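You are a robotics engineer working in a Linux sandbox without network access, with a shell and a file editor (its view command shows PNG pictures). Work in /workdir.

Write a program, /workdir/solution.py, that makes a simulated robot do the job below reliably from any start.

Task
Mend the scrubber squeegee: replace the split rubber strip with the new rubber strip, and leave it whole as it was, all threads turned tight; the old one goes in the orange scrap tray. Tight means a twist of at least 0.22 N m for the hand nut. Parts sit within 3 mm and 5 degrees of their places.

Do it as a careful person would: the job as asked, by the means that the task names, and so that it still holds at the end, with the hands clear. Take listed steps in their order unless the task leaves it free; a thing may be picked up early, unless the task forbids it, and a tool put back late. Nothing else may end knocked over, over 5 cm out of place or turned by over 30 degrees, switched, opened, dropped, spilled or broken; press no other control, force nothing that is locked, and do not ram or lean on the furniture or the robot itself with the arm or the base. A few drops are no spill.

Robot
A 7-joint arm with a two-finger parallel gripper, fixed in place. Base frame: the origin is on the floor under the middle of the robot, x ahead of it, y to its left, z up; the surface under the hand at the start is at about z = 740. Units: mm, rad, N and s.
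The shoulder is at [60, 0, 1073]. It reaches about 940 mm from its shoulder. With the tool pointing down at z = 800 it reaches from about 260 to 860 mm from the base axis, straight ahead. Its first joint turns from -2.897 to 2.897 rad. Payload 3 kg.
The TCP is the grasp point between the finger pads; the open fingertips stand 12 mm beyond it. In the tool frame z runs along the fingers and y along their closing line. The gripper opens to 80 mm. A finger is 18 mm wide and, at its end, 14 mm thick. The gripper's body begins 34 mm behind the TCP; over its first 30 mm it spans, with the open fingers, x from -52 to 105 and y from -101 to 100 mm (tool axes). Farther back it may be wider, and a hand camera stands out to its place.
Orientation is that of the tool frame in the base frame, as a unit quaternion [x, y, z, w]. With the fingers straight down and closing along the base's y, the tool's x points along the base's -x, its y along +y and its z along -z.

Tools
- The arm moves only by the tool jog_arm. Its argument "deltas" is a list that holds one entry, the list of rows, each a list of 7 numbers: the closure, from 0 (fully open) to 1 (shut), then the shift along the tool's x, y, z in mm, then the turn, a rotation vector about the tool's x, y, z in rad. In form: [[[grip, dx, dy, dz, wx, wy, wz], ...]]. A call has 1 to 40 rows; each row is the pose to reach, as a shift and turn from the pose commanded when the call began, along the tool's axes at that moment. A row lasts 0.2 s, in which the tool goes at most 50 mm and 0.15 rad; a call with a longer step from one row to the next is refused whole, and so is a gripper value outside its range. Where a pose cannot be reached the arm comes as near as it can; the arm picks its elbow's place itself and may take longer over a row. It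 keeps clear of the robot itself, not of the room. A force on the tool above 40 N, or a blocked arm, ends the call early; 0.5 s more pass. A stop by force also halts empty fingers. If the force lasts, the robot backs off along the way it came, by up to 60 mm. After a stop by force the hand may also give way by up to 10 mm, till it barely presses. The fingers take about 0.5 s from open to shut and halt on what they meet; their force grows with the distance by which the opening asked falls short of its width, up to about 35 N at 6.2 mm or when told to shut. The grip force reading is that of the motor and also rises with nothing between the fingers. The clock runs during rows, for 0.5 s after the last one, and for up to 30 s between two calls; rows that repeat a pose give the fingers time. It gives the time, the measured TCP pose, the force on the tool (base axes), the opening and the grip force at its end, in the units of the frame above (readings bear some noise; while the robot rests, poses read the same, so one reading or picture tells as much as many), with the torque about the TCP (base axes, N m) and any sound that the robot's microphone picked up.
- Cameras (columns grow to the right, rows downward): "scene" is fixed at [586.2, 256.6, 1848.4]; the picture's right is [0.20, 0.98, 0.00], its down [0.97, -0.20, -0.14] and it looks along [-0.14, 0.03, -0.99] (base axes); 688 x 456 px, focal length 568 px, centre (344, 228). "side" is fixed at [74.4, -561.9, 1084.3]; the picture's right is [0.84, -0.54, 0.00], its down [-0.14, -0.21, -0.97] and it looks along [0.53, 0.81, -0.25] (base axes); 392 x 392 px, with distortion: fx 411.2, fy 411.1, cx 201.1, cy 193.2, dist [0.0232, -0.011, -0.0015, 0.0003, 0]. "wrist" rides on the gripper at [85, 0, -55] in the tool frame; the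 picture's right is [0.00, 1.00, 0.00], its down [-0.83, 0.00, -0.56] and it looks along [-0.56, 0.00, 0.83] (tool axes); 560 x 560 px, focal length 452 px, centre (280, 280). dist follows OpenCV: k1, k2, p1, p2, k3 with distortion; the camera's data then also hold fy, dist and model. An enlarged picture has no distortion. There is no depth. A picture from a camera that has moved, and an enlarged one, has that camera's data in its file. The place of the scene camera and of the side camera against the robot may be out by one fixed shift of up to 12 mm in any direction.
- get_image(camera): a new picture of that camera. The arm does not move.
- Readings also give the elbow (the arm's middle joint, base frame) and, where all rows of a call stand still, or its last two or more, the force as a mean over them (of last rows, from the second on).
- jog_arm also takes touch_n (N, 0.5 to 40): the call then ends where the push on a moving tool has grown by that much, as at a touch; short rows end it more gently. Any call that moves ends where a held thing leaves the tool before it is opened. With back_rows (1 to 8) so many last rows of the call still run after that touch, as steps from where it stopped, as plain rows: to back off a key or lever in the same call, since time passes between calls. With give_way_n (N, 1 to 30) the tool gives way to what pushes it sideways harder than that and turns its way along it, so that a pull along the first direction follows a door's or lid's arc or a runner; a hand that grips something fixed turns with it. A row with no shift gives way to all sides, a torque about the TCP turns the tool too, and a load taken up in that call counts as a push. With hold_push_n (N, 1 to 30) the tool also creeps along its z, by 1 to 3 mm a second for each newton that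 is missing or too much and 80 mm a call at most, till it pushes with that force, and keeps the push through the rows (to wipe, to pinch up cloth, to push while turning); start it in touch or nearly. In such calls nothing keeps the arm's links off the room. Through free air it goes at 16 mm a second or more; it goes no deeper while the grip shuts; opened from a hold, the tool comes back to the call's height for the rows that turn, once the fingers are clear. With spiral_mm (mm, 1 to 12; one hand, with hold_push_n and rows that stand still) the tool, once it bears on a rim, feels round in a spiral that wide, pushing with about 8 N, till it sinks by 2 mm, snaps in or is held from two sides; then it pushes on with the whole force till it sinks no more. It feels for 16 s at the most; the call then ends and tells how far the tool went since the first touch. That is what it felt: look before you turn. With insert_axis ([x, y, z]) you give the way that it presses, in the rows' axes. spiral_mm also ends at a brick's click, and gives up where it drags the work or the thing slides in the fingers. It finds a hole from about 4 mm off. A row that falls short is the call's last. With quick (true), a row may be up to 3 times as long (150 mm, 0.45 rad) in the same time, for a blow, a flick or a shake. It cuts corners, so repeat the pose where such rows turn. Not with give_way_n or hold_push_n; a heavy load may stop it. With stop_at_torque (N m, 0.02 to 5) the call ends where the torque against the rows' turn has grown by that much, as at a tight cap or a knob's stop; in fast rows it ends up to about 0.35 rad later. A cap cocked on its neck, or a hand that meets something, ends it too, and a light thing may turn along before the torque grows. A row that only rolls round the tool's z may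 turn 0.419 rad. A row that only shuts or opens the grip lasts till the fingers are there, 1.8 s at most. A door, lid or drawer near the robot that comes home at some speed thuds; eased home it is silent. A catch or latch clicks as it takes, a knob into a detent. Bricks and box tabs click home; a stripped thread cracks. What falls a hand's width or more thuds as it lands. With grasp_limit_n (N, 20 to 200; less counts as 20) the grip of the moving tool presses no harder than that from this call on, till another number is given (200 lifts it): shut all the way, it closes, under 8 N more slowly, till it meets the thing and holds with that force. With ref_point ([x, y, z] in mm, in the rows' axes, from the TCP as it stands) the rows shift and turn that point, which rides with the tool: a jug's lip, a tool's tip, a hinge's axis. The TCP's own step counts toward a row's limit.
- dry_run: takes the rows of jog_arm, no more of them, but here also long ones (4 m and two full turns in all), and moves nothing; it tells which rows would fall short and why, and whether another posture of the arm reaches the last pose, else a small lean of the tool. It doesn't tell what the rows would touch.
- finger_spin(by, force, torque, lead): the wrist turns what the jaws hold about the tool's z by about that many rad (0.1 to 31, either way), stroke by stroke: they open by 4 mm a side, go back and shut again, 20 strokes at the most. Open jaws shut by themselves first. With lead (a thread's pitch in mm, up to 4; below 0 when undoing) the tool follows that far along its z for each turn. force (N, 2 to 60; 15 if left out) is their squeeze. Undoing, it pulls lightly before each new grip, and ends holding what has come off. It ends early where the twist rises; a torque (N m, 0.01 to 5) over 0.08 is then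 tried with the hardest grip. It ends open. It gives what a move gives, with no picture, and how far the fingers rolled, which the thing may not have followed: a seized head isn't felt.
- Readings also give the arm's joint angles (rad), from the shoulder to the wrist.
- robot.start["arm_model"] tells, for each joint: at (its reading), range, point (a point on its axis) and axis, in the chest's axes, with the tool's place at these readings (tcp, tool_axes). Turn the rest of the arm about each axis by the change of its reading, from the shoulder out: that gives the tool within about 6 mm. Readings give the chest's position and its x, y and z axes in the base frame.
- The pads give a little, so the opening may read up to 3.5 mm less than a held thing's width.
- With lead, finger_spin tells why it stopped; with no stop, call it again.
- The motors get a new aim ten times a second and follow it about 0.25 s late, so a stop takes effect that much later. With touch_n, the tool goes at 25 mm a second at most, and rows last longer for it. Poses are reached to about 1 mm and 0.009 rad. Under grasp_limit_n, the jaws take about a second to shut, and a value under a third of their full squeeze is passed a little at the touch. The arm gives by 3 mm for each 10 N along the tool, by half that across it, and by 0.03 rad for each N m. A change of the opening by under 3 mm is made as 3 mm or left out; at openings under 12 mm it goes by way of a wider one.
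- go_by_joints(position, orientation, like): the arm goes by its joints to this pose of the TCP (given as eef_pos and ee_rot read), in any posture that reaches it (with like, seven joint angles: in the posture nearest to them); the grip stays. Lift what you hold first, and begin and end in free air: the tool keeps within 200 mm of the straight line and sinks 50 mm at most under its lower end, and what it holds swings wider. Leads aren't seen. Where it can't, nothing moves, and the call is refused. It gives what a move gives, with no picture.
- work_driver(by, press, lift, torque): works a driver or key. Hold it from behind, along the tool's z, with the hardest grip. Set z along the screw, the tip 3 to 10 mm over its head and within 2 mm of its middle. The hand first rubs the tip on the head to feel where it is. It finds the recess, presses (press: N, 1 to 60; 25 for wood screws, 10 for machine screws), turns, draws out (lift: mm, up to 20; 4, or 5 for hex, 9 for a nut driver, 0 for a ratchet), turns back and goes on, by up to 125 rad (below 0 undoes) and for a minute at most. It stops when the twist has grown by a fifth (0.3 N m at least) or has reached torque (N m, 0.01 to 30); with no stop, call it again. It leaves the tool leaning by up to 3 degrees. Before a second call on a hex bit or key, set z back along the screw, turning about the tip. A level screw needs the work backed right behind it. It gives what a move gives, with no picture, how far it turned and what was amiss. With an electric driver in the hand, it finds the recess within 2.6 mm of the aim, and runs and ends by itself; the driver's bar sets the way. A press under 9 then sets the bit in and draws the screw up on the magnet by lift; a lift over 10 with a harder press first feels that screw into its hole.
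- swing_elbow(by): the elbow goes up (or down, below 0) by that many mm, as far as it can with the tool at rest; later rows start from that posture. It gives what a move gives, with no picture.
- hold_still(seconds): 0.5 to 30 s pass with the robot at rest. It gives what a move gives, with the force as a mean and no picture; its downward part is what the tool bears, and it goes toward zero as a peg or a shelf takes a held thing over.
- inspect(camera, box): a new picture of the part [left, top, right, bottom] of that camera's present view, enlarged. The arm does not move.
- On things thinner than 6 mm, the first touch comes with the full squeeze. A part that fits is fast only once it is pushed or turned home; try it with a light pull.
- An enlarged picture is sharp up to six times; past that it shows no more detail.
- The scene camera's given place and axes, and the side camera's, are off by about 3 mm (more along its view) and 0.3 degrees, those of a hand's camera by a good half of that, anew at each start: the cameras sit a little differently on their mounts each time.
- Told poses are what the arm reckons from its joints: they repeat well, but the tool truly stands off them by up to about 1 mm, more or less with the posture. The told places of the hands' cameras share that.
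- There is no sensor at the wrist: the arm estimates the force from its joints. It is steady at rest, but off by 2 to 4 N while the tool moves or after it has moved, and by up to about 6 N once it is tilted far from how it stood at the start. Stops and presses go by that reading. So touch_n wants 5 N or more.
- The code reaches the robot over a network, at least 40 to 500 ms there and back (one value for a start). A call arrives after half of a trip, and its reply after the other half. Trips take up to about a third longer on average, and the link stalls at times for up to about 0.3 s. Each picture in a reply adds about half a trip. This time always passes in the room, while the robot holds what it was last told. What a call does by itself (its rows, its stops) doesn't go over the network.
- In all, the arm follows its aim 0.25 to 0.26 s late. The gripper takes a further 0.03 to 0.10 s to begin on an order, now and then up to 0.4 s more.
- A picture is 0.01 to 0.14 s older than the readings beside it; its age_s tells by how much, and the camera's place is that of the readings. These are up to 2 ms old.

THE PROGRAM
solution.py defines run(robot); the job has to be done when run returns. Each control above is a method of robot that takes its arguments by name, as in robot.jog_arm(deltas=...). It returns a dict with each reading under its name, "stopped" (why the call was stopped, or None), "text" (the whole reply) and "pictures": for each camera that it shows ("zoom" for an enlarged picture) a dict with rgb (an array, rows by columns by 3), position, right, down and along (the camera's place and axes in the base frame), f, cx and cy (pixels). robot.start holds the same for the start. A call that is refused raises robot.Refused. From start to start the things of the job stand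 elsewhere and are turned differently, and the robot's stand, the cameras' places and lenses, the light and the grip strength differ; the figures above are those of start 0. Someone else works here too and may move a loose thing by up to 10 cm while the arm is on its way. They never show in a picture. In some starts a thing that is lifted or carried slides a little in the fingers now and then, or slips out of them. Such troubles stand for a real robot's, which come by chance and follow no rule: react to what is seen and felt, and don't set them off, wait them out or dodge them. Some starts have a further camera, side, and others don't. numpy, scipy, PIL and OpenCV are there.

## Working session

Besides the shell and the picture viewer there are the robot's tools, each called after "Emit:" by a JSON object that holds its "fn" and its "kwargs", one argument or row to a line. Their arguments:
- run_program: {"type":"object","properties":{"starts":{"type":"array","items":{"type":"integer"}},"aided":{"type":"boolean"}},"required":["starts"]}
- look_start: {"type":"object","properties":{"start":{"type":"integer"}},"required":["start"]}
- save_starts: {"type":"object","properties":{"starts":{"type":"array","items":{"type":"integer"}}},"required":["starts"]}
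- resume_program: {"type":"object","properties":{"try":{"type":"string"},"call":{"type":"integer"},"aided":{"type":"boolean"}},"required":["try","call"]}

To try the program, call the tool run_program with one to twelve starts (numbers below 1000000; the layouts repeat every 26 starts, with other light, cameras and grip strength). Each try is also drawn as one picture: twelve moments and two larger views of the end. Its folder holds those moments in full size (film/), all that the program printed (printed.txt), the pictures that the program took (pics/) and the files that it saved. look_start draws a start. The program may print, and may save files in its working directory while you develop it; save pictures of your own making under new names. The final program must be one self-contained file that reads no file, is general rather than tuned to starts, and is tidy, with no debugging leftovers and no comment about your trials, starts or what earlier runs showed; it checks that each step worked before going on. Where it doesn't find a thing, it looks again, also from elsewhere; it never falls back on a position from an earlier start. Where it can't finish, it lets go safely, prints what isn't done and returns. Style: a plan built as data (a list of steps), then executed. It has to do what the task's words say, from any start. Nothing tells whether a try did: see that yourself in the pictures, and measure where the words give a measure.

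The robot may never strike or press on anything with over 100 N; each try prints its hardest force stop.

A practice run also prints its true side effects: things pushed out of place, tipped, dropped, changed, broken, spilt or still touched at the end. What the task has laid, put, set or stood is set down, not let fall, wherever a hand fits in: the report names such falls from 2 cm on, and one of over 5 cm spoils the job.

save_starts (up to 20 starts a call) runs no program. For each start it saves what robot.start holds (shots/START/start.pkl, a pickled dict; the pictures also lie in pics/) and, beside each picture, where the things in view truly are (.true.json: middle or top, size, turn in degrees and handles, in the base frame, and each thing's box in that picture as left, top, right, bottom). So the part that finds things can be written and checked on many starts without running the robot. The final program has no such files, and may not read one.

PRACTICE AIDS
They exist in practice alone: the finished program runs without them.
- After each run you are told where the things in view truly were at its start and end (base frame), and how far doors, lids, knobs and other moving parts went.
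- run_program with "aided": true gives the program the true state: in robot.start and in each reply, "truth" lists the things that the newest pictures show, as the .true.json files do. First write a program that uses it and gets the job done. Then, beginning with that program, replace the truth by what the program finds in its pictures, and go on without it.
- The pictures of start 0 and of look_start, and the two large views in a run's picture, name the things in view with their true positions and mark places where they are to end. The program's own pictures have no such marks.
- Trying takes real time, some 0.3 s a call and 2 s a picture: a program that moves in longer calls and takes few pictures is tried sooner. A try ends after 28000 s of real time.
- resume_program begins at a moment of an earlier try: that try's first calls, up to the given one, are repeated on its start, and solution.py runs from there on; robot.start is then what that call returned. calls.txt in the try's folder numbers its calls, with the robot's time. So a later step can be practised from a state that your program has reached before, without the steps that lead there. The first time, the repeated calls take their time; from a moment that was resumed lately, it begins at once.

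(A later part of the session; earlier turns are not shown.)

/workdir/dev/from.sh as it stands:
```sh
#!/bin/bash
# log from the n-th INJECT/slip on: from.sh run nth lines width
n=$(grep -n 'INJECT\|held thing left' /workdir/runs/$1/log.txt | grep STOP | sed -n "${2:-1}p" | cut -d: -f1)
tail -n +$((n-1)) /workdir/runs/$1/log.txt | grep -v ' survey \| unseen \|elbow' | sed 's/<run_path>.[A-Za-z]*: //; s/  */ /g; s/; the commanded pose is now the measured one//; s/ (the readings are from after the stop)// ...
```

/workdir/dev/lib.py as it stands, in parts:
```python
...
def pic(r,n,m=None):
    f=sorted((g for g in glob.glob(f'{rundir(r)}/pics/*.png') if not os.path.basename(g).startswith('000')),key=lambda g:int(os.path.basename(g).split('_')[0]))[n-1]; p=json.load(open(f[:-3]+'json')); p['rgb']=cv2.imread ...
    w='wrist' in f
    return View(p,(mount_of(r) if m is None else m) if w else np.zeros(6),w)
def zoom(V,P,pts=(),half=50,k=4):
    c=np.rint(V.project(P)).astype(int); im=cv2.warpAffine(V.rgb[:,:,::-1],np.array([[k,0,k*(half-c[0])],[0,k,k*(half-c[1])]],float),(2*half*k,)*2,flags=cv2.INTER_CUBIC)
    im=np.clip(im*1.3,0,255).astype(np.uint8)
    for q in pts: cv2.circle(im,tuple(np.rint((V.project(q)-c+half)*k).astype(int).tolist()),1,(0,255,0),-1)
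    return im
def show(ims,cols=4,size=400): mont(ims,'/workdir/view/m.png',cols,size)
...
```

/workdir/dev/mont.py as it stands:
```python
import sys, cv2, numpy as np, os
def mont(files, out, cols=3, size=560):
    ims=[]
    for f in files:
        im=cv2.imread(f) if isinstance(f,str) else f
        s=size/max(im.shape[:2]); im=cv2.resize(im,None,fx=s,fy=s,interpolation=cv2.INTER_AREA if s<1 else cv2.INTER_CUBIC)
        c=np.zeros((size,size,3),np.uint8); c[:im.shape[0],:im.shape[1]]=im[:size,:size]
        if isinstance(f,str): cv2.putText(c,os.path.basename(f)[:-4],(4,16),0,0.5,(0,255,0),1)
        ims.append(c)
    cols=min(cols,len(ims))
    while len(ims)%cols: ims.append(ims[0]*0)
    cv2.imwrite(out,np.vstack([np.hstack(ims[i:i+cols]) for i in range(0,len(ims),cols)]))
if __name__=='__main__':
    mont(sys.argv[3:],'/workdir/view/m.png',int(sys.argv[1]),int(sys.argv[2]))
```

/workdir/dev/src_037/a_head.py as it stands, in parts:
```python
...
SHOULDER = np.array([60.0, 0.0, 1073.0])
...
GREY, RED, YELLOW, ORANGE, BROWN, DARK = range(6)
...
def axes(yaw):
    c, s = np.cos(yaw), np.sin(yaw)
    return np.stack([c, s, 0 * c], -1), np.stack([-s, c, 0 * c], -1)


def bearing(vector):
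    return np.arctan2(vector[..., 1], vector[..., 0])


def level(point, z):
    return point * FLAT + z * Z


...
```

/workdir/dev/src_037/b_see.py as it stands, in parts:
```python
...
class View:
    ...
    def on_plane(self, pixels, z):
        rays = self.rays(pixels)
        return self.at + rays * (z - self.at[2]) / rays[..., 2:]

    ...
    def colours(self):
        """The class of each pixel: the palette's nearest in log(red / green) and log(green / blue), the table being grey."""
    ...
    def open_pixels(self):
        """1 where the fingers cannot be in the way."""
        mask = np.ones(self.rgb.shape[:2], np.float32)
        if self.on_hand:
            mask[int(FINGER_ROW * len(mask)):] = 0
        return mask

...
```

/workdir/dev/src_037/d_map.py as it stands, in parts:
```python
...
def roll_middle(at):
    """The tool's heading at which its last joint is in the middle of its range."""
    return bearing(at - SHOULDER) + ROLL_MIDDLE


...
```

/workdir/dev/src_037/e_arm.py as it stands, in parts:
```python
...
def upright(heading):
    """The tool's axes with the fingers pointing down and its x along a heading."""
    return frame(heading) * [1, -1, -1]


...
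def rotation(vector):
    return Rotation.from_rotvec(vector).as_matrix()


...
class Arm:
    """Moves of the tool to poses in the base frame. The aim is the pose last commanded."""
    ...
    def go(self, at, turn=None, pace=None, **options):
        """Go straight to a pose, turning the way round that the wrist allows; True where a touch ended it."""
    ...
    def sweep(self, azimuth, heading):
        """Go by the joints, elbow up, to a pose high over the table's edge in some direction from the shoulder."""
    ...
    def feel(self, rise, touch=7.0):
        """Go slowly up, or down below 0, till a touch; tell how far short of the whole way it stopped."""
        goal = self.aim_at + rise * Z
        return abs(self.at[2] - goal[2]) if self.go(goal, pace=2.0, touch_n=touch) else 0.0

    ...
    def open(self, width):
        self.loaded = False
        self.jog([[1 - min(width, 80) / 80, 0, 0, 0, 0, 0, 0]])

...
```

Emit:
{"fn": "run_program", "kwargs": {
  "starts": [100,101,102,103,104,106,107,108,109,110,111,112]
}}

```text
start 100: the program ran to its end; ended at 898 s after 566 calls; force stops 1, the hardest at 40 N; side effects: none; picture: runs/038_start100/film.png
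truly, at the start (base frame, mm): scrubber squeegee middle [751.0, -217.0, 771.0], turned -128.0 degrees; new rubber strip middle [929.0, 37.0, 756.0], turned 142.0 degrees; clamp bar middle [740.0, -208.0, 786.0], turned -128.0 degrees; hand nut middle [801.0, -129.0, 799.0], turned -128.0 degrees; hand nut middle [679.0, -288.0, 799.0], turned -128.0 degrees; split rubber strip middle [734.0, -204.0, 778.0], turned -128.0 degrees; orange scrap tray top [445.0, -352.0, 744.0], turned -149.0 degrees
truly, at the end (base frame, mm): scrubber squeegee middle [747.0, -218.0, 771.0], turned -129.0 degrees; new rubber strip middle [731.0, -204.0, 778.0], turned -129.0 degrees; clamp bar middle [736.0, -210.0, 786.0], turned -129.0 degrees; hand nut middle [799.0, -131.0, 799.0], turned 24.0 degrees; hand nut middle [673.0, -287.0, 799.0], turned 65.0 degrees; split rubber strip middle [446.0, -353.0, 746.0], turned 120.0 degrees; orange scrap tray top [445.0, -352.0, 744.0], turned -149.0 degrees
The squeegee is mended.

start 101: the program ran to its end; ended at 916 s after 605 calls; force stops 0; side effects: none; picture: runs/038_start101/film.png
truly, at the start (base frame, mm): scrubber squeegee middle [231.0, 592.0, 771.0], turned -45.0 degrees; new rubber strip middle [2.0, 801.0, 756.0], turned -135.0 degrees; clamp bar middle [221.0, 582.0, 786.0], turned -45.0 degrees; hand nut middle [150.0, 652.0, 799.0], turned -45.0 degrees; hand nut middle [292.0, 511.0, 799.0], turned -45.0 degrees; split rubber strip middle [216.0, 577.0, 778.0], turned -45.0 degrees; orange scrap tray top [467.0, 381.0, 744.0], turned -55.0 degrees
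truly, at the end (base frame, mm): scrubber squeegee middle [225.0, 596.0, 771.0], turned -45.0 degrees; new rubber strip middle [211.0, 580.0, 778.0], turned -45.0 degrees; clamp bar middle [215.0, 586.0, 786.0], turned -45.0 degrees; hand nut middle [145.0, 657.0, 799.0], turned 167.0 degrees; hand nut middle [286.0, 515.0, 799.0], turned -75.0 degrees; split rubber strip middle [466.0, 386.0, 746.0], turned -144.0 degrees; orange scrap tray top [467.0, 381.0, 744.0], turned -55.0 degrees
lay the new strip on the studs: the new strip has tipped in the fingers
screw the second hand nut on tight: the part slipped out of the fingers
The squeegee is mended.

start 102: the program ran to its end; ended at 1003 s after 579 calls; force stops 0; side effects: none; picture: runs/038_start102/film.png
truly, at the start (base frame, mm): scrubber squeegee middle [698.0, -166.0, 771.0], turned -145.0 degrees; new rubber strip middle [943.0, 24.0, 756.0], turned 125.0 degrees; clamp bar middle [690.0, -155.0, 786.0], turned -145.0 degrees; hand nut middle [771.0, -97.0, 799.0], turned -145.0 degrees; hand nut middle [608.0, -212.0, 799.0], turned -145.0 degrees; split rubber strip middle [685.0, -149.0, 778.0], turned -145.0 degrees; orange scrap tray top [415.0, -392.0, 744.0], turned -129.0 degrees; scrap tray middle [415.0, -392.0, 755.0], turned -129.0 degrees
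truly, at the end (base frame, mm): scrubber squeegee middle [691.0, -167.0, 771.0], turned -146.0 degrees; new rubber strip middle [680.0, -148.0, 778.0], turned -146.0 degrees; clamp bar middle [684.0, -155.0, 786.0], turned -146.0 degrees; hand nut middle [766.0, -99.0, 799.0], turned 26.0 degrees; hand nut middle [601.0, -211.0, 799.0], turned -162.0 degrees; split rubber strip middle [415.0, -392.0, 746.0], turned 141.0 degrees; orange scrap tray top [415.0, -392.0, 744.0], turned -129.0 degrees; scrap tray middle [415.0, -392.0, 755.0], turned -129.0 degrees
lay the clamp bar on the studs: the clamp bar is out of sight
The squeegee is mended.

start 103: the program ran to its end; ended at 902 s after 541 calls; force stops 0; side effects: none; picture: runs/038_start103/film.png
truly, at the start (base frame, mm): scrubber squeegee middle [210.0, 487.0, 771.0], turned -52.0 degrees; new rubber strip middle [-12.0, 819.0, 756.0], turned -144.0 degrees; clamp bar middle [199.0, 479.0, 786.0], turned -52.0 degrees; hand nut middle [137.0, 557.0, 799.0], turned -52.0 degrees; hand nut middle [261.0, 400.0, 799.0], turned -52.0 degrees; split rubber strip middle [193.0, 474.0, 778.0], turned -52.0 degrees; orange scrap tray top [496.0, 343.0, 744.0], turned -48.0 degrees; squeegee leaflet middle [363.0, 665.0, 873.0], turned -50.0 degrees
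truly, at the end (base frame, mm): scrubber squeegee middle [205.0, 485.0, 771.0], turned -51.0 degrees; new rubber strip middle [189.0, 472.0, 778.0], turned -51.0 degrees; clamp bar middle [194.0, 477.0, 786.0], turned -51.0 degrees; hand nut middle [132.0, 554.0, 799.0], turned -19.0 degrees; hand nut middle [257.0, 398.0, 799.0], turned 98.0 degrees; split rubber strip middle [496.0, 344.0, 746.0], turned -137.0 degrees; orange scrap tray top [496.0, 343.0, 744.0], turned -48.0 degrees; scrap tray middle [496.0, 343.0, 755.0], turned -48.0 degrees
The squeegee is mended.

start 104: the program ran to its end; ended at 841 s after 550 calls; force stops 0; side effects: none; picture: runs/038_start104/film.png
truly, at the start (base frame, mm): scrubber squeegee middle [533.0, 233.0, 771.0], turned -86.0 degrees; new rubber strip middle [486.0, 626.0, 756.0], turned -177.0 degrees; clamp bar middle [519.0, 232.0, 786.0], turned -86.0 degrees; hand nut middle [512.0, 332.0, 799.0], turned -86.0 degrees; hand nut middle [526.0, 133.0, 799.0], turned -86.0 degrees; split rubber strip middle [511.0, 232.0, 778.0], turned -86.0 degrees; orange scrap tray top [524.0, -58.0, 744.0], turned -96.0 degrees; strip rest middle [486.0, 626.0, 747.0], turned -177.0 degrees
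truly, at the end (base frame, mm): scrubber squeegee middle [528.0, 231.0, 771.0], turned -87.0 degrees; new rubber strip middle [507.0, 229.0, 778.0], turned -86.0 degrees; clamp bar middle [514.0, 230.0, 786.0], turned -86.0 degrees; hand nut middle [508.0, 330.0, 799.0], turned 76.0 degrees; hand nut middle [519.0, 131.0, 799.0], turned -73.0 degrees; split rubber strip middle [525.0, -58.0, 746.0], turned 174.0 degrees; orange scrap tray top [524.0, -59.0, 744.0], turned -96.0 degrees
The squeegee is mended.

start 106: the program ran to its end; ended at 1007 s after 546 calls; force stops 1, the hardest at 40 N; side effects: none; picture: runs/038_start106/film.png
truly, at the start (base frame, mm): scrubber squeegee middle [568.0, 281.0, 771.0], turned -105.0 degrees; new rubber strip middle [588.0, 509.0, 756.0], turned 164.0 degrees; clamp bar middle [555.0, 285.0, 786.0], turned -105.0 degrees; hand nut middle [580.0, 381.0, 799.0], turned -105.0 degrees; hand nut middle [529.0, 188.0, 799.0], turned -105.0 degrees; split rubber strip middle [547.0, 286.0, 778.0], turned -105.0 degrees; orange scrap tray top [470.0, -54.0, 744.0], turned -106.0 degrees; scrap tray middle [470.0, -54.0, 755.0], turned -106.0 degrees; squeegee leaflet middle [779.0, 195.0, 873.0], turned -90.0 degrees
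truly, at the end (base frame, mm): scrubber squeegee middle [569.0, 286.0, 771.0], turned -107.0 degrees; new rubber strip middle [549.0, 291.0, 778.0], turned -106.0 degrees; clamp bar middle [557.0, 291.0, 786.0], turned -107.0 degrees; hand nut middle [584.0, 386.0, 799.0], turned -115.0 degrees; hand nut middle [527.0, 194.0, 799.0], turned -125.0 degrees; split rubber strip middle [472.0, -52.0, 746.0], turned 165.0 degrees; orange scrap tray top [471.0, -55.0, 744.0], turned -106.0 degrees
The squeegee is mended.

start 107: the program ran to its end; ended at 1056 s after 559 calls; force stops 0; side effects: none; picture: runs/038_start107/film.png
truly, at the start (base frame, mm): scrubber squeegee middle [219.0, 702.0, 771.0], turned -34.0 degrees; new rubber strip middle [3.0, 806.0, 756.0], turned -123.0 degrees; clamp bar middle [212.0, 690.0, 786.0], turned -34.0 degrees; hand nut middle [128.0, 746.0, 799.0], turned -34.0 degrees; hand nut middle [295.0, 635.0, 799.0], turned -34.0 degrees; split rubber strip middle [207.0, 684.0, 778.0], turned -34.0 degrees; orange scrap tray top [456.0, 509.0, 744.0], turned -38.0 degrees; scrap tray middle [456.0, 509.0, 755.0], turned -38.0 degrees
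truly, at the end (base frame, mm): scrubber squeegee middle [220.0, 696.0, 771.0], turned -36.0 degrees; new rubber strip middle [207.0, 679.0, 778.0], turned -37.0 degrees; clamp bar middle [212.0, 685.0, 786.0], turned -36.0 degrees; hand nut middle [131.0, 744.0, 799.0], turned -62.0 degrees; hand nut middle [292.0, 625.0, 799.0], turned -33.0 degrees; split rubber strip middle [455.0, 511.0, 746.0], turned -128.0 degrees; orange scrap tray top [456.0, 509.0, 744.0], turned -38.0 degrees
screw the first hand nut on tight: the nut is not where it should be
The squeegee is mended.

start 108: the program ran to its end; ended at 2075 s after 1770 calls; force stops 1, the hardest at 40 N; side effects: none; picture: runs/038_start108/film.png
truly, at the start (base frame, mm): scrubber squeegee middle [465.0, 328.0, 771.0], turned -106.0 degrees; new rubber strip middle [462.0, 553.0, 756.0], turned 162.0 degrees; clamp bar middle [452.0, 332.0, 786.0], turned -106.0 degrees; hand nut middle [479.0, 428.0, 799.0], turned -106.0 degrees; hand nut middle [425.0, 236.0, 799.0], turned -106.0 degrees; split rubber strip middle [445.0, 334.0, 778.0], turned -106.0 degrees; orange scrap tray top [556.0, -94.0, 744.0], turned -75.0 degrees; scrap tray middle [556.0, -94.0, 755.0], turned -75.0 degrees
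truly, at the end (base frame, mm): scrubber squeegee middle [461.0, 314.0, 771.0], turned -105.0 degrees; new rubber strip middle [441.0, 320.0, 778.0], turned -104.0 degrees; clamp bar middle [447.0, 318.0, 786.0], turned -104.0 degrees; hand nut middle [579.0, 295.0, 748.0], turned 72.0 degrees; hand nut middle [422.0, 220.0, 799.0], turned -150.0 degrees; split rubber strip middle [555.0, -93.0, 746.0], turned -164.0 degrees; orange scrap tray top [556.0, -94.0, 744.0], turned -75.0 degrees; squeegee leaflet middle [771.0, 266.0, 873.0], turned -86.0 degrees; strip rest middle [461.0, 552.0, 747.0], turned 162.0 degrees; scrap tray middle [556.0, -94.0, 755.0], turned -75.0 degrees
screw the first hand nut on tight: the part slipped out of the fingers
screw the first hand nut on tight: the nut does not come tight
screw the first hand nut on tight: the nut does not come tight
screw the first hand nut on tight: the nut does not come tight
screw the first hand nut on tight: the nut does not come tight
screw the first hand nut on tight: the nut does not come tight
screw the first hand nut on tight: the nut does not come tight
screw the first hand nut on tight: the nut does not come tight
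screw the first hand nut on tight: the nut does not come tight
screw the first hand nut on tight: the nut does not come tight
Not done: screw the first hand nut on tight; screw the second hand nut on tight; stand clear

start 109: the program ran to its end; ended at 934 s after 553 calls; force stops 1, the hardest at 40 N; side effects: none; picture: runs/038_start109/film.png
truly, at the start (base frame, mm): scrubber squeegee middle [163.0, 515.0, 771.0], turned -58.0 degrees; new rubber strip middle [-11.0, 771.0, 756.0], turned -148.0 degrees; clamp bar middle [151.0, 507.0, 786.0], turned -58.0 degrees; hand nut middle [99.0, 593.0, 799.0], turned -58.0 degrees; hand nut middle [204.0, 422.0, 799.0], turned -58.0 degrees; split rubber strip middle [145.0, 504.0, 778.0], turned -58.0 degrees; orange scrap tray top [425.0, 305.0, 744.0], turned -46.0 degrees; squeegee leaflet middle [352.0, 670.0, 873.0], turned -48.0 degrees; scrap tray middle [425.0, 305.0, 755.0], turned -46.0 degrees
truly, at the end (base frame, mm): scrubber squeegee middle [163.0, 510.0, 771.0], turned -59.0 degrees; new rubber strip middle [144.0, 499.0, 778.0], turned -59.0 degrees; clamp bar middle [151.0, 504.0, 786.0], turned -59.0 degrees; hand nut middle [99.0, 588.0, 799.0], turned 115.0 degrees; hand nut middle [203.0, 417.0, 799.0], turned -69.0 degrees; split rubber strip middle [424.0, 306.0, 746.0], turned -136.0 degrees; orange scrap tray top [425.0, 305.0, 744.0], turned -46.0 degrees; scrap tray middle [425.0, 305.0, 755.0], turned -46.0 degrees
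The squeegee is mended.

start 110: the program ran to its end; ended at 1012 s after 623 calls; force stops 2, the hardest at 40 N; side effects: none; picture: runs/038_start110/film.png
truly, at the start (base frame, mm): scrubber squeegee middle [246.0, 571.0, 771.0], turned -50.0 degrees; new rubber strip middle [35.0, 799.0, 756.0], turned -140.0 degrees; clamp bar middle [235.0, 562.0, 786.0], turned -50.0 degrees; hand nut middle [171.0, 638.0, 799.0], turned -50.0 degrees; hand nut middle [300.0, 485.0, 799.0], turned -50.0 degrees; split rubber strip middle [230.0, 557.0, 778.0], turned -50.0 degrees; orange scrap tray top [561.0, 382.0, 744.0], turned -45.0 degrees; strip rest middle [35.0, 799.0, 747.0], turned -140.0 degrees; squeegee leaflet middle [408.0, 740.0, 873.0], turned -34.0 degrees
truly, at the end (base frame, mm): scrubber squeegee middle [244.0, 566.0, 771.0], turned -51.0 degrees; new rubber strip middle [227.0, 552.0, 778.0], turned -52.0 degrees; clamp bar middle [233.0, 557.0, 786.0], turned -51.0 degrees; hand nut middle [170.0, 635.0, 799.0], turned -71.0 degrees; hand nut middle [295.0, 479.0, 799.0], turned 97.0 degrees; split rubber strip middle [560.0, 384.0, 746.0], turned -135.0 degrees; orange scrap tray top [561.0, 382.0, 744.0], turned -45.0 degrees
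take off the clamp bar: the part slipped out of the fingers
take off the clamp bar: the edges of the clamp bar are not where they should be
The squeegee is mended.

start 111: the program ran to its end; ended at 1093 s after 559 calls; force stops 1, the hardest at 40 N; side effects: none; picture: runs/038_start111/film.png
truly, at the start (base frame, mm): scrubber squeegee middle [277.0, 671.0, 771.0], turned -33.0 degrees; new rubber strip middle [9.0, 828.0, 756.0], turned -123.0 degrees; clamp bar middle [269.0, 659.0, 786.0], turned -33.0 degrees; hand nut middle [186.0, 714.0, 799.0], turned -33.0 degrees; hand nut middle [353.0, 605.0, 799.0], turned -33.0 degrees; split rubber strip middle [265.0, 653.0, 778.0], turned -33.0 degrees; orange scrap tray top [519.0, 409.0, 744.0], turned -47.0 degrees
truly, at the end (base frame, mm): scrubber squeegee middle [273.0, 671.0, 771.0], turned -35.0 degrees; new rubber strip middle [261.0, 654.0, 778.0], turned -34.0 degrees; clamp bar middle [265.0, 661.0, 786.0], turned -34.0 degrees; hand nut middle [183.0, 717.0, 799.0], turned 35.0 degrees; hand nut middle [347.0, 603.0, 799.0], turned 143.0 degrees; split rubber strip middle [520.0, 409.0, 746.0], turned -138.0 degrees; orange scrap tray top [519.0, 409.0, 744.0], turned -47.0 degrees; scrap tray middle [519.0, 409.0, 755.0], turned -47.0 degrees
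screw the second hand nut on tight: stopped in row 1: the force on the tool passed its limit at 40 N (the readings are from after the stop); the commanded pose is now the measured one
The squeegee is mended.

start 112: the program ran to its end; ended at 1040 s after 562 calls; force stops 1, the hardest at 40 N; side effects: none; picture: runs/038_start112/film.png
truly, at the start (base frame, mm): scrubber squeegee middle [366.0, -167.0, 771.0], turned -138.0 degrees; new rubber strip middle [685.0, 70.0, 756.0], turned 136.0 degrees; clamp bar middle [356.0, -157.0, 786.0], turned -138.0 degrees; hand nut middle [430.0, -90.0, 799.0], turned -138.0 degrees; hand nut middle [282.0, -224.0, 799.0], turned -138.0 degrees; split rubber strip middle [351.0, -152.0, 778.0], turned -138.0 degrees; orange scrap tray top [234.0, -413.0, 744.0], turned -128.0 degrees; scrap tray middle [234.0, -413.0, 755.0], turned -128.0 degrees; squeegee leaflet middle [672.0, -350.0, 873.0], turned -154.0 degrees
truly, at the end (base frame, mm): scrubber squeegee middle [365.0, -169.0, 771.0], turned -138.0 degrees; new rubber strip middle [351.0, -153.0, 778.0], turned -138.0 degrees; clamp bar middle [356.0, -159.0, 786.0], turned -138.0 degrees; hand nut middle [430.0, -91.0, 799.0], turned -154.0 degrees; hand nut middle [282.0, -225.0, 799.0], turned 42.0 degrees; split rubber strip middle [234.0, -414.0, 746.0], turned 142.0 degrees; orange scrap tray top [234.0, -413.0, 744.0], turned -128.0 degrees; scrap tray middle [234.0, -413.0, 755.0], turned -128.0 degrees
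screw the first hand nut on tight: stopped in row 1: the force on the tool passed its limit at 40 N (the readings are from after the stop); the commanded pose is now the measured one
The squeegee is mended.
```

```bash
cd /workdir; dev/from.sh 038_start108 1 45 200; for s in 100 106 109 110 111 112; do echo == $s; grep -B3 'STOP.*40 N' runs/038_start$s/log.txt | cut -c1-260 | sed 's/stopped in row 1: the force on the tool passed its limit//; s/(the readings.*measured one//' | awk '{print substr($0, length($0)>170 ? length($0)-170 : 1)}'; done
```

```text
[285 p66] held first hand nut [-0.62 0.1 -3.14] [ 0.14 0.07 -0. ]
[286 p66] STOP stopped in row 3: the held thing left the tool [442. 85.8 840.2] [ 0.4 -0.4 -0.2]
[286 p66] TROUBLE the part slipped out of the fingers < screw_on_nut set_on_stud look_from travel go jog
[297 p69] dropped nut [417.89 30.82 746.7 ] [-0.35 -0.05 10.43]
[299 p70] near first hand nut [418.89 29.82 753.7 ] 0.00 0.83
[301 p71] nut [417.91 31.32 753.7 ] [417.28 31.85 757.64]
[303 p72] near first hand nut [418.28 29.85 757. ] 0.00 0.85
[305 p73] nut [417.34 31.73 757. ] [417.29 31.93 757.75]
[312 p75] held first hand nut [-1.33 0.17 -3.22] [-0.11 0.04 0. ]
[318 p77] held first hand nut [-1.33 0.09 -3.22] [-0.11 0.04 0. ]
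[318 p77] miss 0.94 [[ 0.17 -0.92 20.31]] -0.33
[320 p78] held first hand nut [-1.33 0.09 -3.22] [-0.11 0.04 0. ]
[320 p78] miss 0.73 [[ 0.12 -0.73 0.31]] 0.18
[322 p79] held first hand nut [-1.33 0.09 -3.22] [-0.11 0.04 0. ]
[322 p79] miss 0.68 [[0.58 0.35 0.05]] 0.20
[325 p80] held first hand nut [-1.33 0.09 -3.22] [-0.11 0.04 0. ]
[325 p80] nut short [0.68 0.26 4.96]
[326 p80] STOP stopped in row 3: it sank and bears again, or is held from two sides [419.4 236.2 804.6] [-0.8 0.7 1.4]
[327 p81] held first hand nut [-1.33 0.09 -3.22] [-0.11 0.04 0. ]
[327 p81] nut short spiral [-2.52 1.25 -5.87]
[351 p83] nut top [420.62 233.44 809.21] [421.3 234.3 807.1]
-0.20/0.0 -0.20/0.0 -0.02/0.0 -0.05/0.0 -0.01/0.0 -0.10/0.0 0.07/0.0 -0.05/0.0 -0.16/0.0 -0.01/0.0 0.10/0.0 0.11/0.0 -0.03/0.0 -0.09/0.0 -0.16/0.0 0.08/0.0 0.13/0.0 -0.08/0.0 -0.10/0.0 0.09/0.0 0.09/0
[500 p85] near first hand nut [418.34 231.85 808. ] 0.00 0.81
[502 p86] nut [419.72 232.27 808. ] [419.82 232.6 808.06]
-0.11/0.0 -0.06/0.0 0.12/0.0 -0.11/0.0 0.02/0.0 -0.12/0.0 -0.13/0.0 0.04/0.0 -0.04/0.0 -0.13/0.0 0.07/0.0 -0.07/0.0 0.13/0.0 -0.13/0.0 0.01/0.0 -0.10/0.0 -0.08/0.0 0.06/0.0 0.07/0.0 -0.27/0.0 -0.06/0.
[656 p88] near first hand nut [418.5 231.04 808. ] 0.00 0.81
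[658 p89] nut [419.84 231.3 808. ] [420.18 231.49 809.29]
[666 p91] nut top [420.33 231.35 809.05] [420.5 231.4 807.2]
-0.09/0.0 -0.05/0.0 -0.23/0.0 0.06/0.0 -0.02/0.0 -0.15/0.0 -0.13/0.0 -0.05/0.0 0.01/0.0 -0.03/0.0 -0.14/0.0 -0.08/0.0 -0.02/0.0 -0.15/0.0 -0.21/0.0 -0.08/0.0 -0.09/0.0 -0.05/0.0 0.01/0.0 -0.15/0.0 -0.
[815 p93] near first hand nut [417.83 229.92 808. ] 0.00 0.79
[817 p94] nut [419.81 230.14 808. ] [420.13 230.3 809.26]
[827 p96] nut top [420.13 230.95 808.78] [420.7 230.5 807.1]
-0.08/0.0 -0.11/0.0 -0.04/0.0 -0.04/0.0 -0.13/0.0 -0.04/0.0 -0.01/0.0 -0.12/0.0 -0.14/0.0 0.03/0.0 -0.08/0.0 -0.05/0.0 -0.03/0.0 0.10/0.0 -0.03/0.0 0.13/0.0 -0.11/0.0 -0.02/0.0 -0.08/0.0 0.04/0.0 -0.1
[976 p98] near first hand nut [418.58 228.95 808. ] 0.00 0.81
[978 p99] nut [420.16 229.39 808. ] [420.47 229.55 809.26]
[986 p101] nut top [419.99 229.32 808.84] [420.6 229.6 807.1]
-0.01/0.0 -0.09/0.0 -0.16/0.0 0.10/0.0 -0.02/0.0 -0.02/0.0 0.17/0.0 -0.11/0.0 -0.14/0.0 0.04/0.0 -0.14/0.0 0.11/0.0 -0.12/0.0 -0.22/0.0 -0.02/0.0 -0.09/0.0 -0.05/0.0 0.16/0.0 -0.04/0.0 -0.19/0.0 0.09/
[1135 p103] near first hand nut [418.32 226.98 808. ] 0.00 0.80
[1137 p104] nut [420. 227.4 808. ] [420.42 227.54 809.63]
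[1147 p106] nut top [419.79 227.17 808.8 ] [420.8 227.5 807. ]
-0.08/0.0 0.10/0.0 0.25/0.0 0.06/0.0 -0.03/0.0 -0.21/0.0 -0.17/0.0 0.12/0.0 -0.04/0.0 -0.09/0.0 0.01/0.0 0.10/0.0 -0.09/0.0 0.01/0.0 -0.12/0.0 -0.08/0.0 0.05/0.0 -0.03/0.0 0.00/0.0 -0.25/0.0 0.15/0.0 
[1296 p108] near first hand nut [418.82 225.05 808. ] 0.00 0.80
[1298 p109] nut [420.02 225.43 808. ] [420.44 225.62 809.7 ]
[1306 p111] nut top [418.83 226.31 808.88] [419.7 226.3 807. ]
0.01/0.0 -0.12/0.0 -0.16/0.0 -0.10/0.0 0.04/0.0 -0.09/0.0 -0.11/0.0 0.16/0.0 -0.07/0.0 -0.14/0.0 -0.05/0.0 -0.06/0.0 -0.13/0.0 -0.10/0.0 0.07/0.0 -0.08/0.0 -0.05/0.0 -0.31/0.0 0.06/0.0 0.04/0.0 0.05/0
== 100
[217 p43]   held new strip [-79.41 -6.96 13.63] [ 0.12 10.25 -0.44]
[217 p43]   park [508.23 -92.18 755. ] 232.15 [ 48. -252. 15.] 780.07
[222 p44]   held new strip [-79.3 -6.94 13.57] [-0.01 10.22 -0.45]
[224 p44] STOP stopped in row 17: the force on the tool passed its limit at 40 N  [508.5 -92.6 753.6] [1. 1.2 1.4]
== 106
[73 p18]   held first hand nut [-0.16 0.02 -3.74] [-0.09 -0.21 0. ]
[73 p18]   park [584.63 66.98 755. ] -194.62 [204. 84. 15.] 165.41
[77 p19]   held first hand nut [-0.16 0.02 -3.7 ] [-0.09 -0.21 0. ]
[79 p19] STOP stopped in row 18: the force on the tool passed its limit at 40 N  [584.4 66.9 752.6] [-1.3 0.5 1.8]
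== 109
[78 p18]   held first hand nut [-0.37 -0.23 -3.44] [-0. 0.11 -0. ]
[78 p18]   park [274.63 327.59 755. ] -58.79 [216. 12. 15.] 231.94
[81 p19]   held first hand nut [-0.37 -0.23 -3.4 ] [-0. 0.11 -0. ]
[83 p19] STOP stopped in row 19: the force on the tool passed its limit at 40 N  [274.3 327. 752.2] [0.7 0.2 2.2]
== 110
[198 p38]   drag costs [ 711. 6636. 3873. 2521. 55. 10. 16. 391. 442. 1243. 1551.]
[198 p38]   press [-0. 35. 0.] 0 0 0.00
[202 p38]   touched 750.30 -26.92 -158.38
[203 p38] STOP stopped in row 12: the force on the tool passed its limit at 40 N  [110.8 489. 762.4] [ 0.4 -0.8 0.8]
--
[220 p42]   drag costs [ 479. 6258. 3585. 1993. 55. 10. 121. 45. 57. 2227. 3893.]
[220 p42]   press [ 0. 35. 0.] 0 0 0.00
[224 p42]   touched 750.40 -25.84 -125.29
[225 p42] STOP stopped in row 15: the force on the tool passed its limit at 40 N  [152.5 512.5 762.1] [ 1.6 0.9 -0.5]
== 111
[409 p76]   survey squeegee [266.75 661.27 740. ] -34.25 0.88
[413 p77]   near second hand nut [ 34.04 701.46 757. ] 0.00 0.88
[415 p78]   nut [ 33.28 700.26 757. ] [ 33.39 700.16 756.99]
[419 p78] STOP  at 40 N  [ 33.7 699.3 753. ] [-0.7 -1.9 3. ]
== 112
[301 p73]   held first hand nut [ 1.48 0.12 -4.12] [0.14 0.08 0. ]
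[301 p73]   nut short [-0.14 0.43 -0.56]
[325 p75]   nut top [ 283.05 -226.52 809.01] [ 283.6 -226.5 807.2]
0.0 -0.09/0.0 0.05/0.0 0.06/0.0 0.08/0.0 0.02/0.0 0.04/0.0 -0.01/0.0 0.09/0.0 0.03/0.0 0.05/0.0 0.03/0.0 -0.02/0.0 0.05/0.0 0.03/0.0 0.14/0.0 0.12/0.0 0.08/0.0 0.05/0.0 0.
```

```bash
cd /workdir; cat dev/lib.py | head -40; ls runs/038_start108/pics | sed -n '60,80p'
```

```text
import json,glob,pickle,os,sys,time
os.chdir('/tmp')
exec(open('/workdir/solution.py').read())
sys.path.insert(0,'/workdir/dev')
from mont import mont
def rundir(r): return '/workdir/runs/%03d_start%d'%r
def mount_of(r):
    for l in open(rundir(r)+'/log.txt'):
        if ' mount ' in l: m=np.array(l.split('mount [')[1].split(']')[0].split(),float)/[1,1,1,1e3,1e3,1e3]
    return m
def pic(r,n,m=None):
    f=sorted((g for g in glob.glob(f'{rundir(r)}/pics/*.png') if not os.path.basename(g).startswith('000')),key=lambda g:int(os.path.basename(g).split('_')[0]))[n-1]; p=json.load(open(f[:-3]+'json')); p['rgb']=cv2.imread(f)[:,:,::-1].copy()
    w='wrist' in f
    return View(p,(mount_of(r) if m is None else m) if w else np.zeros(6),w)
def zoom(V,P,pts=(),half=50,k=4):
    c=np.rint(V.project(P)).astype(int); im=cv2.warpAffine(V.rgb[:,:,::-1],np.array([[k,0,k*(half-c[0])],[0,k,k*(half-c[1])]],float),(2*half*k,)*2,flags=cv2.INTER_CUBIC)
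    im=np.clip(im*1.3,0,255).astype(np.uint8)
    for q in pts: cv2.circle(im,tuple(np.rint((V.project(q)-c+half)*k).astype(int).tolist()),1,(0,255,0),-1)
    return im
def show(ims,cols=4,size=400): mont(ims,'/workdir/view/m.png',cols,size)
PAL=np.array([[128,128,128],[0,0,255],[0,255,255],[0,140,255],[40,80,130],[0,0,0]],np.uint8)
def load(f):
    p=json.load(open(f[:-3]+'json')); p['rgb']=cv2.imread(f)[:,:,::-1].copy(); return p
def shot(n):
    return pickle.load(open(f'/workdir/shots/{n}/start.pkl','rb')),json.load(open(f'/workdir/shots/{n}/pics/000_scene.true.json'))['things']
def bgr(V): return np.clip(V.rgb[:,:,::-1],0,255).astype(np.uint8).copy()
116_wrist.png
1191_scene.json
1191_scene.png
1194_wrist.json
1194_wrist.png
1196_wrist.json
1196_wrist.png
1204_wrist.json
1204_wrist.png
1206_wrist.json
1206_wrist.png
1354_scene.json
1354_scene.png
1357_wrist.json
1357_wrist.png
1359_wrist.json
1359_wrist.png
1365_wrist.json
1365_wrist.png
1367_wrist.json
1367_wrist.png
```

```bash
cd /workdir; cat > dev/t40.py <<'E'
exec(open('/workdir/dev/lib.py').read())
r=(38,108); ims=[]
for n,P in [(63,None),(64,None),(68,[417.3,31.8,757]),(69,[417.3,31.8,757]),(70,[417.3,31.8,757]),(71,[417.3,31.8,757]),(75,'h'),(86,[419.8,232.6,808])]:
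    V=pic(r,n)
    if P is None:
        P=V.tool_at.copy(); P[2]=757
        k=(V.colours()==YELLOW)*V.open_pixels(); P=V.on_plane(np.argwhere(k).mean(0)[::-1],750)
    elif P=='h': P=V.tool_at
    ims.append(zoom(V,np.array(P,float),half=90,k=3))
show(ims,4,400)
E
python dev/t40.py; grep -n "p6[2-6]\]" runs/038_start108/log.txt | cut -c1-150
```

```text
104:[273 p62]   survey first hand nut [440.56 85.54 757. ] -215.65 0.91
105:[273 p62]   survey second hand nut [575.8 297.33 757. ] -175.65 0.88
106:[273 p62]   survey squeegee [447.11 331.54 740. ] -104.98 0.86
107:[276 p63]   near first hand nut [443.56 83.54 757. ] 0.00 0.87
108:[278 p64]   nut [441.98 85.22 757. ] [442.18 85.55 757.15]
109:[285 p66]   held first hand nut [-0.62 0.1 -3.14] [ 0.14 0.07 -0. ]
110:[286 p66] STOP stopped in row 3: the held thing left the tool; the commanded pose is now the measured one [442. 85.8 840.2] [ 0.4 -0.4 -0.2]
111:[286 p66] TROUBLE <run_path>.Trouble: the part slipped out of the fingers < carry_out screw_on_nut set_on_stud look_from travel go jog match [1.15
```

View /workdir/view/m.png

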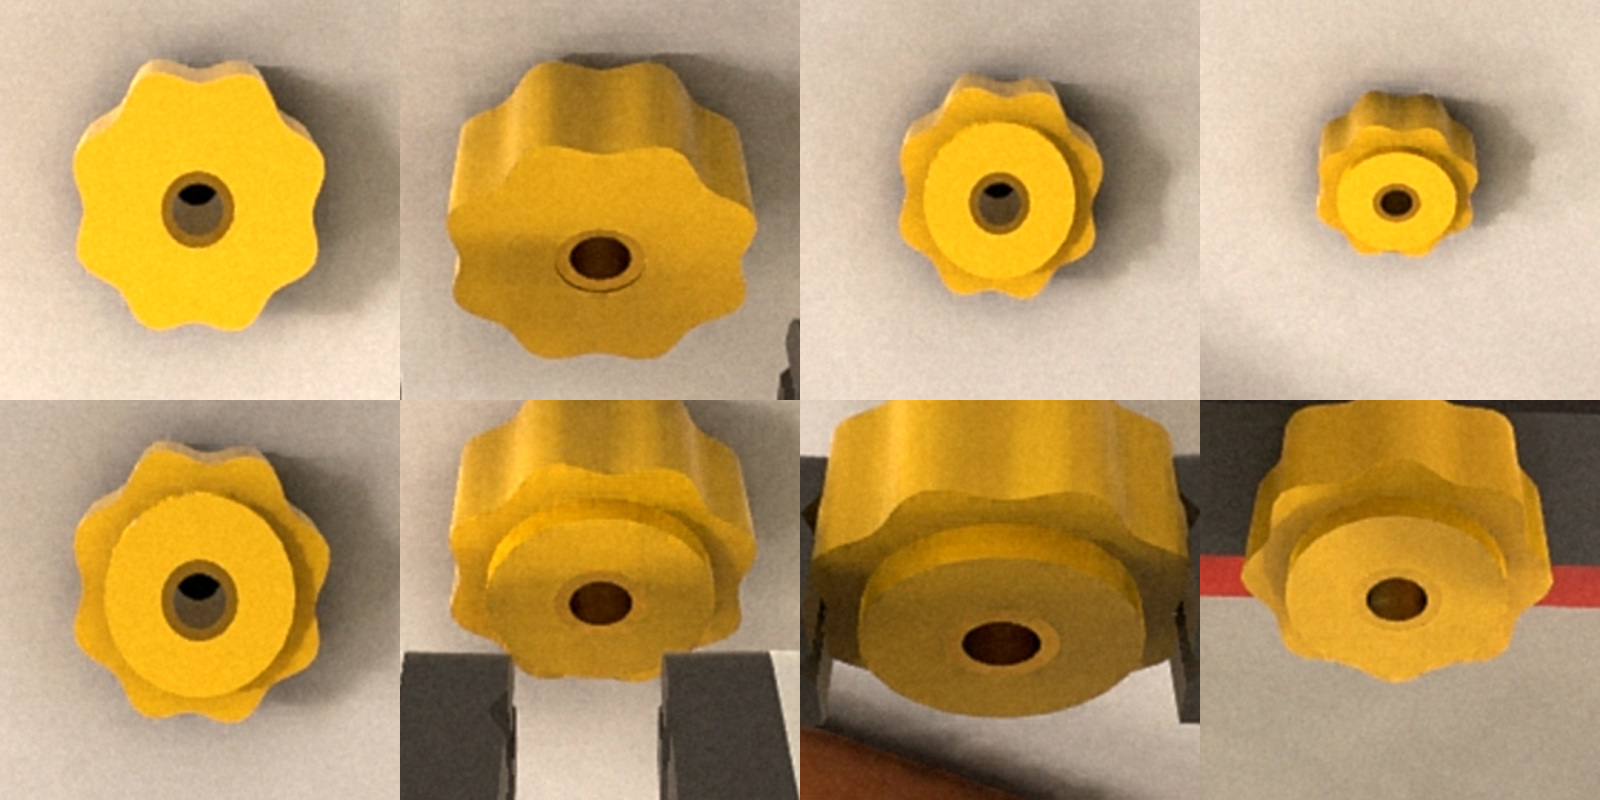

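```bash
cd /workdir; sed -n '284,300p' runs/038_start108/calls.txt | cut -c1-120; cd src; cat a_head.py b_see.py c_fit.py d_map.py e_arm.py > ../solution.py; cat >> ../solution.py <<'E'

def log(*a, **k): pass
def run(robot):
    arm = Arm(robot)
    P = np.array([400.0, 130.0, 900.0])
    arm.sweep(bearing(P - SHOULDER), np.pi / 2)
    arm.go(P, upright(np.pi / 2))
    arm.open(45)
    for deg in (0, -20, -25, -30, -35, -40, 30, 40, 45, 50, 55, 60):
        h = np.pi / 2 if deg > 0 else -np.pi / 2
        arm.go(P, upright(h))
        T = upright(h) @ rotation(np.radians([0, deg, 0]))
        try:
            arm.go(level(P, 830), T)
            arm.go(level(P, 800), T)
            arm.feel(-55, touch=7)
            print(deg, arm.at, T[:, 0].round(2), T[:, 2].round(2), arm.reading['contact_force'])
        except Trouble as t:
            print(deg, t)
        arm.go(level(P, 860))
E
```

```text
284 469.5 s jog_arm
285 469.6 s get_image
286 470.9 s jog_arm
287 471.8 s jog_arm
288 473.2 s jog_arm
289 473.9 s jog_arm
290 476.9 s go_by_joints
291 479.5 s go_by_joints
292 479.5 s get_image
293 482.8 s go_by_joints
294 484.5 s jog_arm
295 484.6 s get_image
296 485.7 s jog_arm
297 485.8 s get_image
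298 487.1 s jog_arm
299 487.2 s get_image
300 488.3 s jog_arm
```

Emit:
{"fn": "resume_program", "kwargs": {
  "try": "038_start108",
  "call": 292
}}

```text
start 108: the program crashed; ended at 556 s after 34 calls; force stops 1, the hardest at 40 N; side effects: none; picture: runs/039_start108/film.png
truly, at the start (base frame, mm): scrubber squeegee middle [465.0, 328.0, 771.0], turned -106.0 degrees; new rubber strip middle [462.0, 553.0, 756.0], turned 162.0 degrees; clamp bar middle [452.0, 332.0, 786.0], turned -106.0 degrees; hand nut middle [479.0, 428.0, 799.0], turned -106.0 degrees; hand nut middle [425.0, 236.0, 799.0], turned -106.0 degrees; split rubber strip middle [445.0, 334.0, 778.0], turned -106.0 degrees; orange scrap tray top [556.0, -94.0, 744.0], turned -75.0 degrees; scrap tray middle [556.0, -94.0, 755.0], turned -75.0 degrees
truly, at the end (base frame, mm): scrubber squeegee middle [462.0, 326.0, 771.0], turned -105.0 degrees; new rubber strip middle [443.0, 332.0, 778.0], turned -105.0 degrees; clamp bar middle [449.0, 330.0, 786.0], turned -105.0 degrees; hand nut middle [579.0, 295.0, 748.0], turned 72.0 degrees; hand nut middle [419.0, 30.0, 748.0], turned -156.0 degrees; split rubber strip middle [555.0, -93.0, 746.0], turned -164.0 degrees; orange scrap tray top [556.0, -94.0, 744.0], turned -75.0 degrees; scrap tray middle [556.0, -94.0, 755.0], turned -75.0 degrees; squeegee leaflet middle [771.0, 266.0, 873.0], turned -86.0 degrees
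0 [399.8 130.6 752.4] [ 0. -1.  0.] [ 0.  0. -1.] [0.8, -0.9, 4.4]
-20 [400.  130.  754.1] [ 0.   -0.94 -0.34] [-0.    0.34 -0.94] [0.8, 0.9, 0.5]
-25 [400.1 129.9 754.6] [ 0.   -0.91 -0.42] [-0.    0.42 -0.91] [0.7, 1.7, 1.0]
-30 [400.  130.6 758.5] [ 0.   -0.87 -0.5 ] [-0.    0.5  -0.87] [0.3, 2.3, 1.2]
-35 [400.  130.3 766.5] [ 0.   -0.82 -0.57] [-0.    0.57 -0.82] [0.3, 1.1, -0.4]
-40 [400.4 130.1 779.6] [ 0.   -0.77 -0.64] [-0.    0.64 -0.77] [0.9, 1.7, -0.1]
Traceback (most recent call last):
  File "solution.py", line 744, in run
    arm.go(P, upright(h))
    ~~~~~~^^^^^^^^^^^^^^^
  File "solution.py", line 677, in go
    if self.jog(rows, **options):
       ~~~~~~~~^^^^^^^^^^^^^^^^^
  File "solution.py", line 650, in jog
    raise Trouble("a pose is out of reach")
<run_path>.Trouble: a pose is out of reach
```

```bash
cd /workdir; cd src; cat a_head.py b_see.py c_fit.py d_map.py e_arm.py > ../solution.py; cat >> ../solution.py <<'E'

def log(*a, **k): pass
def run(robot):
    arm = Arm(robot)
    P = np.array([560.0, 100.0, 900.0])
    h = -np.pi / 2
    arm.sweep(bearing(P - SHOULDER), h)
    arm.go(P, upright(h))
    arm.open(45)
    for deg in (0, 30, 40, 45, 50, 55, 60):
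        P = np.array([430.0, 110.0, 900.0]); h = -0.1
        T = upright(h) @ rotation(np.radians([0, deg, 0]))
        try:
            arm.go(level(P, 860), T)
            arm.go(level(P, 800), T)
            arm.feel(-55, touch=7)
            print(deg, arm.at, T[:, 0].round(2), T[:, 2].round(2), arm.reading['contact_force'], arm.reading['joint angles'])
        except Trouble as t:
            print(deg, t, arm.reading['joint angles'])
        arm.go(level(P, 860))
E
```

```text
(no output)
```

Emit:
{"fn": "resume_program", "kwargs": {
  "try": "038_start108",
  "call": 292
}}

```text
start 108: the program ran to its end; ended at 532 s after 31 calls; force stops 0; side effects: none; picture: runs/040_start108/film.png
truly, at the start (base frame, mm): scrubber squeegee middle [465.0, 328.0, 771.0], turned -106.0 degrees; new rubber strip middle [462.0, 553.0, 756.0], turned 162.0 degrees; clamp bar middle [452.0, 332.0, 786.0], turned -106.0 degrees; hand nut middle [479.0, 428.0, 799.0], turned -106.0 degrees; hand nut middle [425.0, 236.0, 799.0], turned -106.0 degrees; split rubber strip middle [445.0, 334.0, 778.0], turned -106.0 degrees; orange scrap tray top [556.0, -94.0, 744.0], turned -75.0 degrees; scrap tray middle [556.0, -94.0, 755.0], turned -75.0 degrees
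truly, at the end (base frame, mm): scrubber squeegee middle [462.0, 326.0, 771.0], turned -105.0 degrees; new rubber strip middle [443.0, 332.0, 778.0], turned -105.0 degrees; clamp bar middle [449.0, 330.0, 786.0], turned -105.0 degrees; hand nut middle [579.0, 295.0, 748.0], turned 72.0 degrees; hand nut middle [418.0, 31.0, 748.0], turned -157.0 degrees; split rubber strip middle [555.0, -93.0, 746.0], turned -164.0 degrees; orange scrap tray top [556.0, -94.0, 744.0], turned -75.0 degrees; scrap tray middle [556.0, -94.0, 755.0], turned -75.0 degrees; squeegee leaflet middle [771.0, 266.0, 873.0], turned -86.0 degrees
0 [430.4 110.6 757. ] [ 1.  -0.1  0. ] [ 0.  0. -1.] [-0.7, -0.3, 0.7] [0.225, 0.356, 0.035, 2.709, -0.126, 0.08, -2.662]
30 [430.1 109.9 768.9] [ 0.86 -0.09  0.5 ] [ 0.5  -0.05 -0.87] [2.2, 0.6, -0.1] [-0.075, 0.34, 0.295, 2.602, -2.457, 0.377, -0.428]
40 [430.3 110.2 774.8] [ 0.76 -0.08  0.64] [ 0.64 -0.06 -0.77] [2.7, 0.7, 0.6] [0.01, 0.3, 0.283, 2.683, -2.562, 0.583, -0.255]
45 [430.5 110.  778.3] [ 0.7  -0.07  0.71] [ 0.7  -0.07 -0.71] [2.3, 0.6, 1.0] [0.044, 0.29, 0.288, 2.726, -2.576, 0.705, -0.206]
50 [430.1 110.  781. ] [ 0.64 -0.06  0.77] [ 0.76 -0.08 -0.64] [1.9, 0.1, 2.3] [0.068, 0.291, 0.295, 2.763, -2.592, 0.826, -0.155]
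55 [430.3 109.6 784.7] [ 0.57 -0.06  0.82] [ 0.82 -0.08 -0.57] [3.7, 0.8, 1.6] [0.091, 0.297, 0.305, 2.796, -2.583, 0.948, -0.134]
60 [429.7 110.6 787.6] [ 0.5  -0.05  0.87] [ 0.86 -0.09 -0.5 ] [2.8, 0.2, 5.0] [0.113, 0.321, 0.318, 2.826, -2.581, 1.091, -0.094]
```

```bash
cd /workdir; sed -i 's/P = np.array(\[430.0, 110.0, 900.0\]); h = -0.1/P = np.array([640.0, 110.0, 900.0]); h = -0.3/; s/for deg in (0, 30, 40, 45, 50, 55, 60)/for deg in (0, 30, 40, 45, 50, 55, 60, 65)/' solution.py
```

```text
(no output)
```

Emit:
{"fn": "resume_program", "kwargs": {
  "try": "038_start108",
  "call": 292
}}

```text
start 108: the program ran to its end; ended at 556 s after 36 calls; force stops 0; side effects: none; picture: runs/041_start108/film.png
truly, at the start (base frame, mm): scrubber squeegee middle [465.0, 328.0, 771.0], turned -106.0 degrees; new rubber strip middle [462.0, 553.0, 756.0], turned 162.0 degrees; clamp bar middle [452.0, 332.0, 786.0], turned -106.0 degrees; hand nut middle [479.0, 428.0, 799.0], turned -106.0 degrees; hand nut middle [425.0, 236.0, 799.0], turned -106.0 degrees; split rubber strip middle [445.0, 334.0, 778.0], turned -106.0 degrees; orange scrap tray top [556.0, -94.0, 744.0], turned -75.0 degrees; scrap tray middle [556.0, -94.0, 755.0], turned -75.0 degrees
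truly, at the end (base frame, mm): scrubber squeegee middle [462.0, 326.0, 771.0], turned -105.0 degrees; new rubber strip middle [443.0, 332.0, 778.0], turned -105.0 degrees; clamp bar middle [449.0, 330.0, 786.0], turned -105.0 degrees; hand nut middle [579.0, 295.0, 748.0], turned 72.0 degrees; hand nut middle [418.0, 31.0, 748.0], turned -157.0 degrees; split rubber strip middle [555.0, -93.0, 746.0], turned -164.0 degrees; orange scrap tray top [556.0, -94.0, 744.0], turned -75.0 degrees; squeegee leaflet middle [781.0, 267.0, 873.0], turned -84.0 degrees; scrap tray middle [556.0, -94.0, 755.0], turned -75.0 degrees
0 [640.1 110.5 753.4] [ 0.96 -0.3   0.  ] [ 0.  0. -1.] [-1.0, 0.0, 0.9] [0.066, 0.672, 0.11, 2.023, -0.155, 0.447, -2.552]
30 [640.3 110.4 755. ] [ 0.83 -0.26  0.5 ] [ 0.48 -0.15 -0.87] [0.8, -0.1, 2.7] [0.288, 0.686, -0.187, 2.012, -1.714, 0.112, -0.981]
40 [640.1 110.4 755.3] [ 0.73 -0.23  0.64] [ 0.61 -0.19 -0.77] [2.5, -0.5, 1.2] [0.284, 0.668, -0.115, 2.021, -2.14, 0.302, -0.545]
45 [640.8 109.8 755.2] [ 0.68 -0.21  0.71] [ 0.68 -0.21 -0.71] [3.5, 1.7, 1.8] [0.293, 0.663, -0.093, 2.047, -2.265, 0.412, -0.41]
50 [640.  109.8 754.8] [ 0.61 -0.19  0.77] [ 0.73 -0.23 -0.64] [3.3, 0.2, 3.4] [0.312, 0.66, -0.08, 2.082, -2.32, 0.527, -0.335]
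55 [641.1 110.2 756.5] [ 0.55 -0.17  0.82] [ 0.78 -0.24 -0.57] [4.3, -0.8, 2.3] [0.328, 0.658, -0.07, 2.112, -2.361, 0.635, -0.278]
60 [640.3 110.5 762.7] [ 0.48 -0.15  0.87] [ 0.83 -0.26 -0.5 ] [4.4, 1.1, 1.8] [0.351, 0.651, -0.063, 2.152, -2.391, 0.761, -0.227]
65 [640.1 110.2 768. ] [ 0.4  -0.12  0.91] [ 0.87 -0.27 -0.42] [3.6, 1.3, 2.9] [0.37, 0.651, -0.061, 2.182, -2.402, 0.866, -0.202]
```

```bash
cd /workdir; cd src; cat a_head.py b_see.py c_fit.py d_map.py e_arm.py > ../solution.py; cat >> ../solution.py <<'E'

def log(*a, **k): pass
def run(robot):
    arm = Arm(robot)
    print([ (j['range']) for j in robot.start['arm_model']['joints']] if 'joints' in robot.start.get('arm_model', {}) else robot.start.get('arm_model'))
    shown = 0
    for r in (280, 340, 420, 500, 600, 700):
        P = level(SHOULDER + r * axes(-0.05)[0], 880)
        line = ''
        for k in range(-5, 6):
            h = roll_middle(P) + k * np.pi / 6
            try:
                arm.sweep(-0.05, h)
                arm.go(P, upright(h))
            except Exception as t:
                line += ' x'; continue
            rows = []
            for z, deg in ((840, 0), (840, 50), (755, 50), (800, 50), (800, -27), (758, -27), (840, -27), (840, 50), (755, 50), (800, 50), (800, -27), (758, -27), (840, 0)):
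                rows.append([0, *(level(P, z) - arm.aim_at) @ arm.aim_axes, 0, np.radians(deg) * (1), 0])
            bad = []
            for part in (rows[:7], ):
                rep = robot.dry_run(deltas=[[[float(x) for x in row] for row in part]])
                if shown < 1 or (shown < 2 and 'short' in rep['text'] and len(rep['text']) > 120): print({k: str(v)[:400] for k, v in rep.items()}); shown += 1
                bad.append(rep['text'])
            line += ' ' + str(len(bad[0]))
        print(r, line)
E
```

```text
(no output)
```

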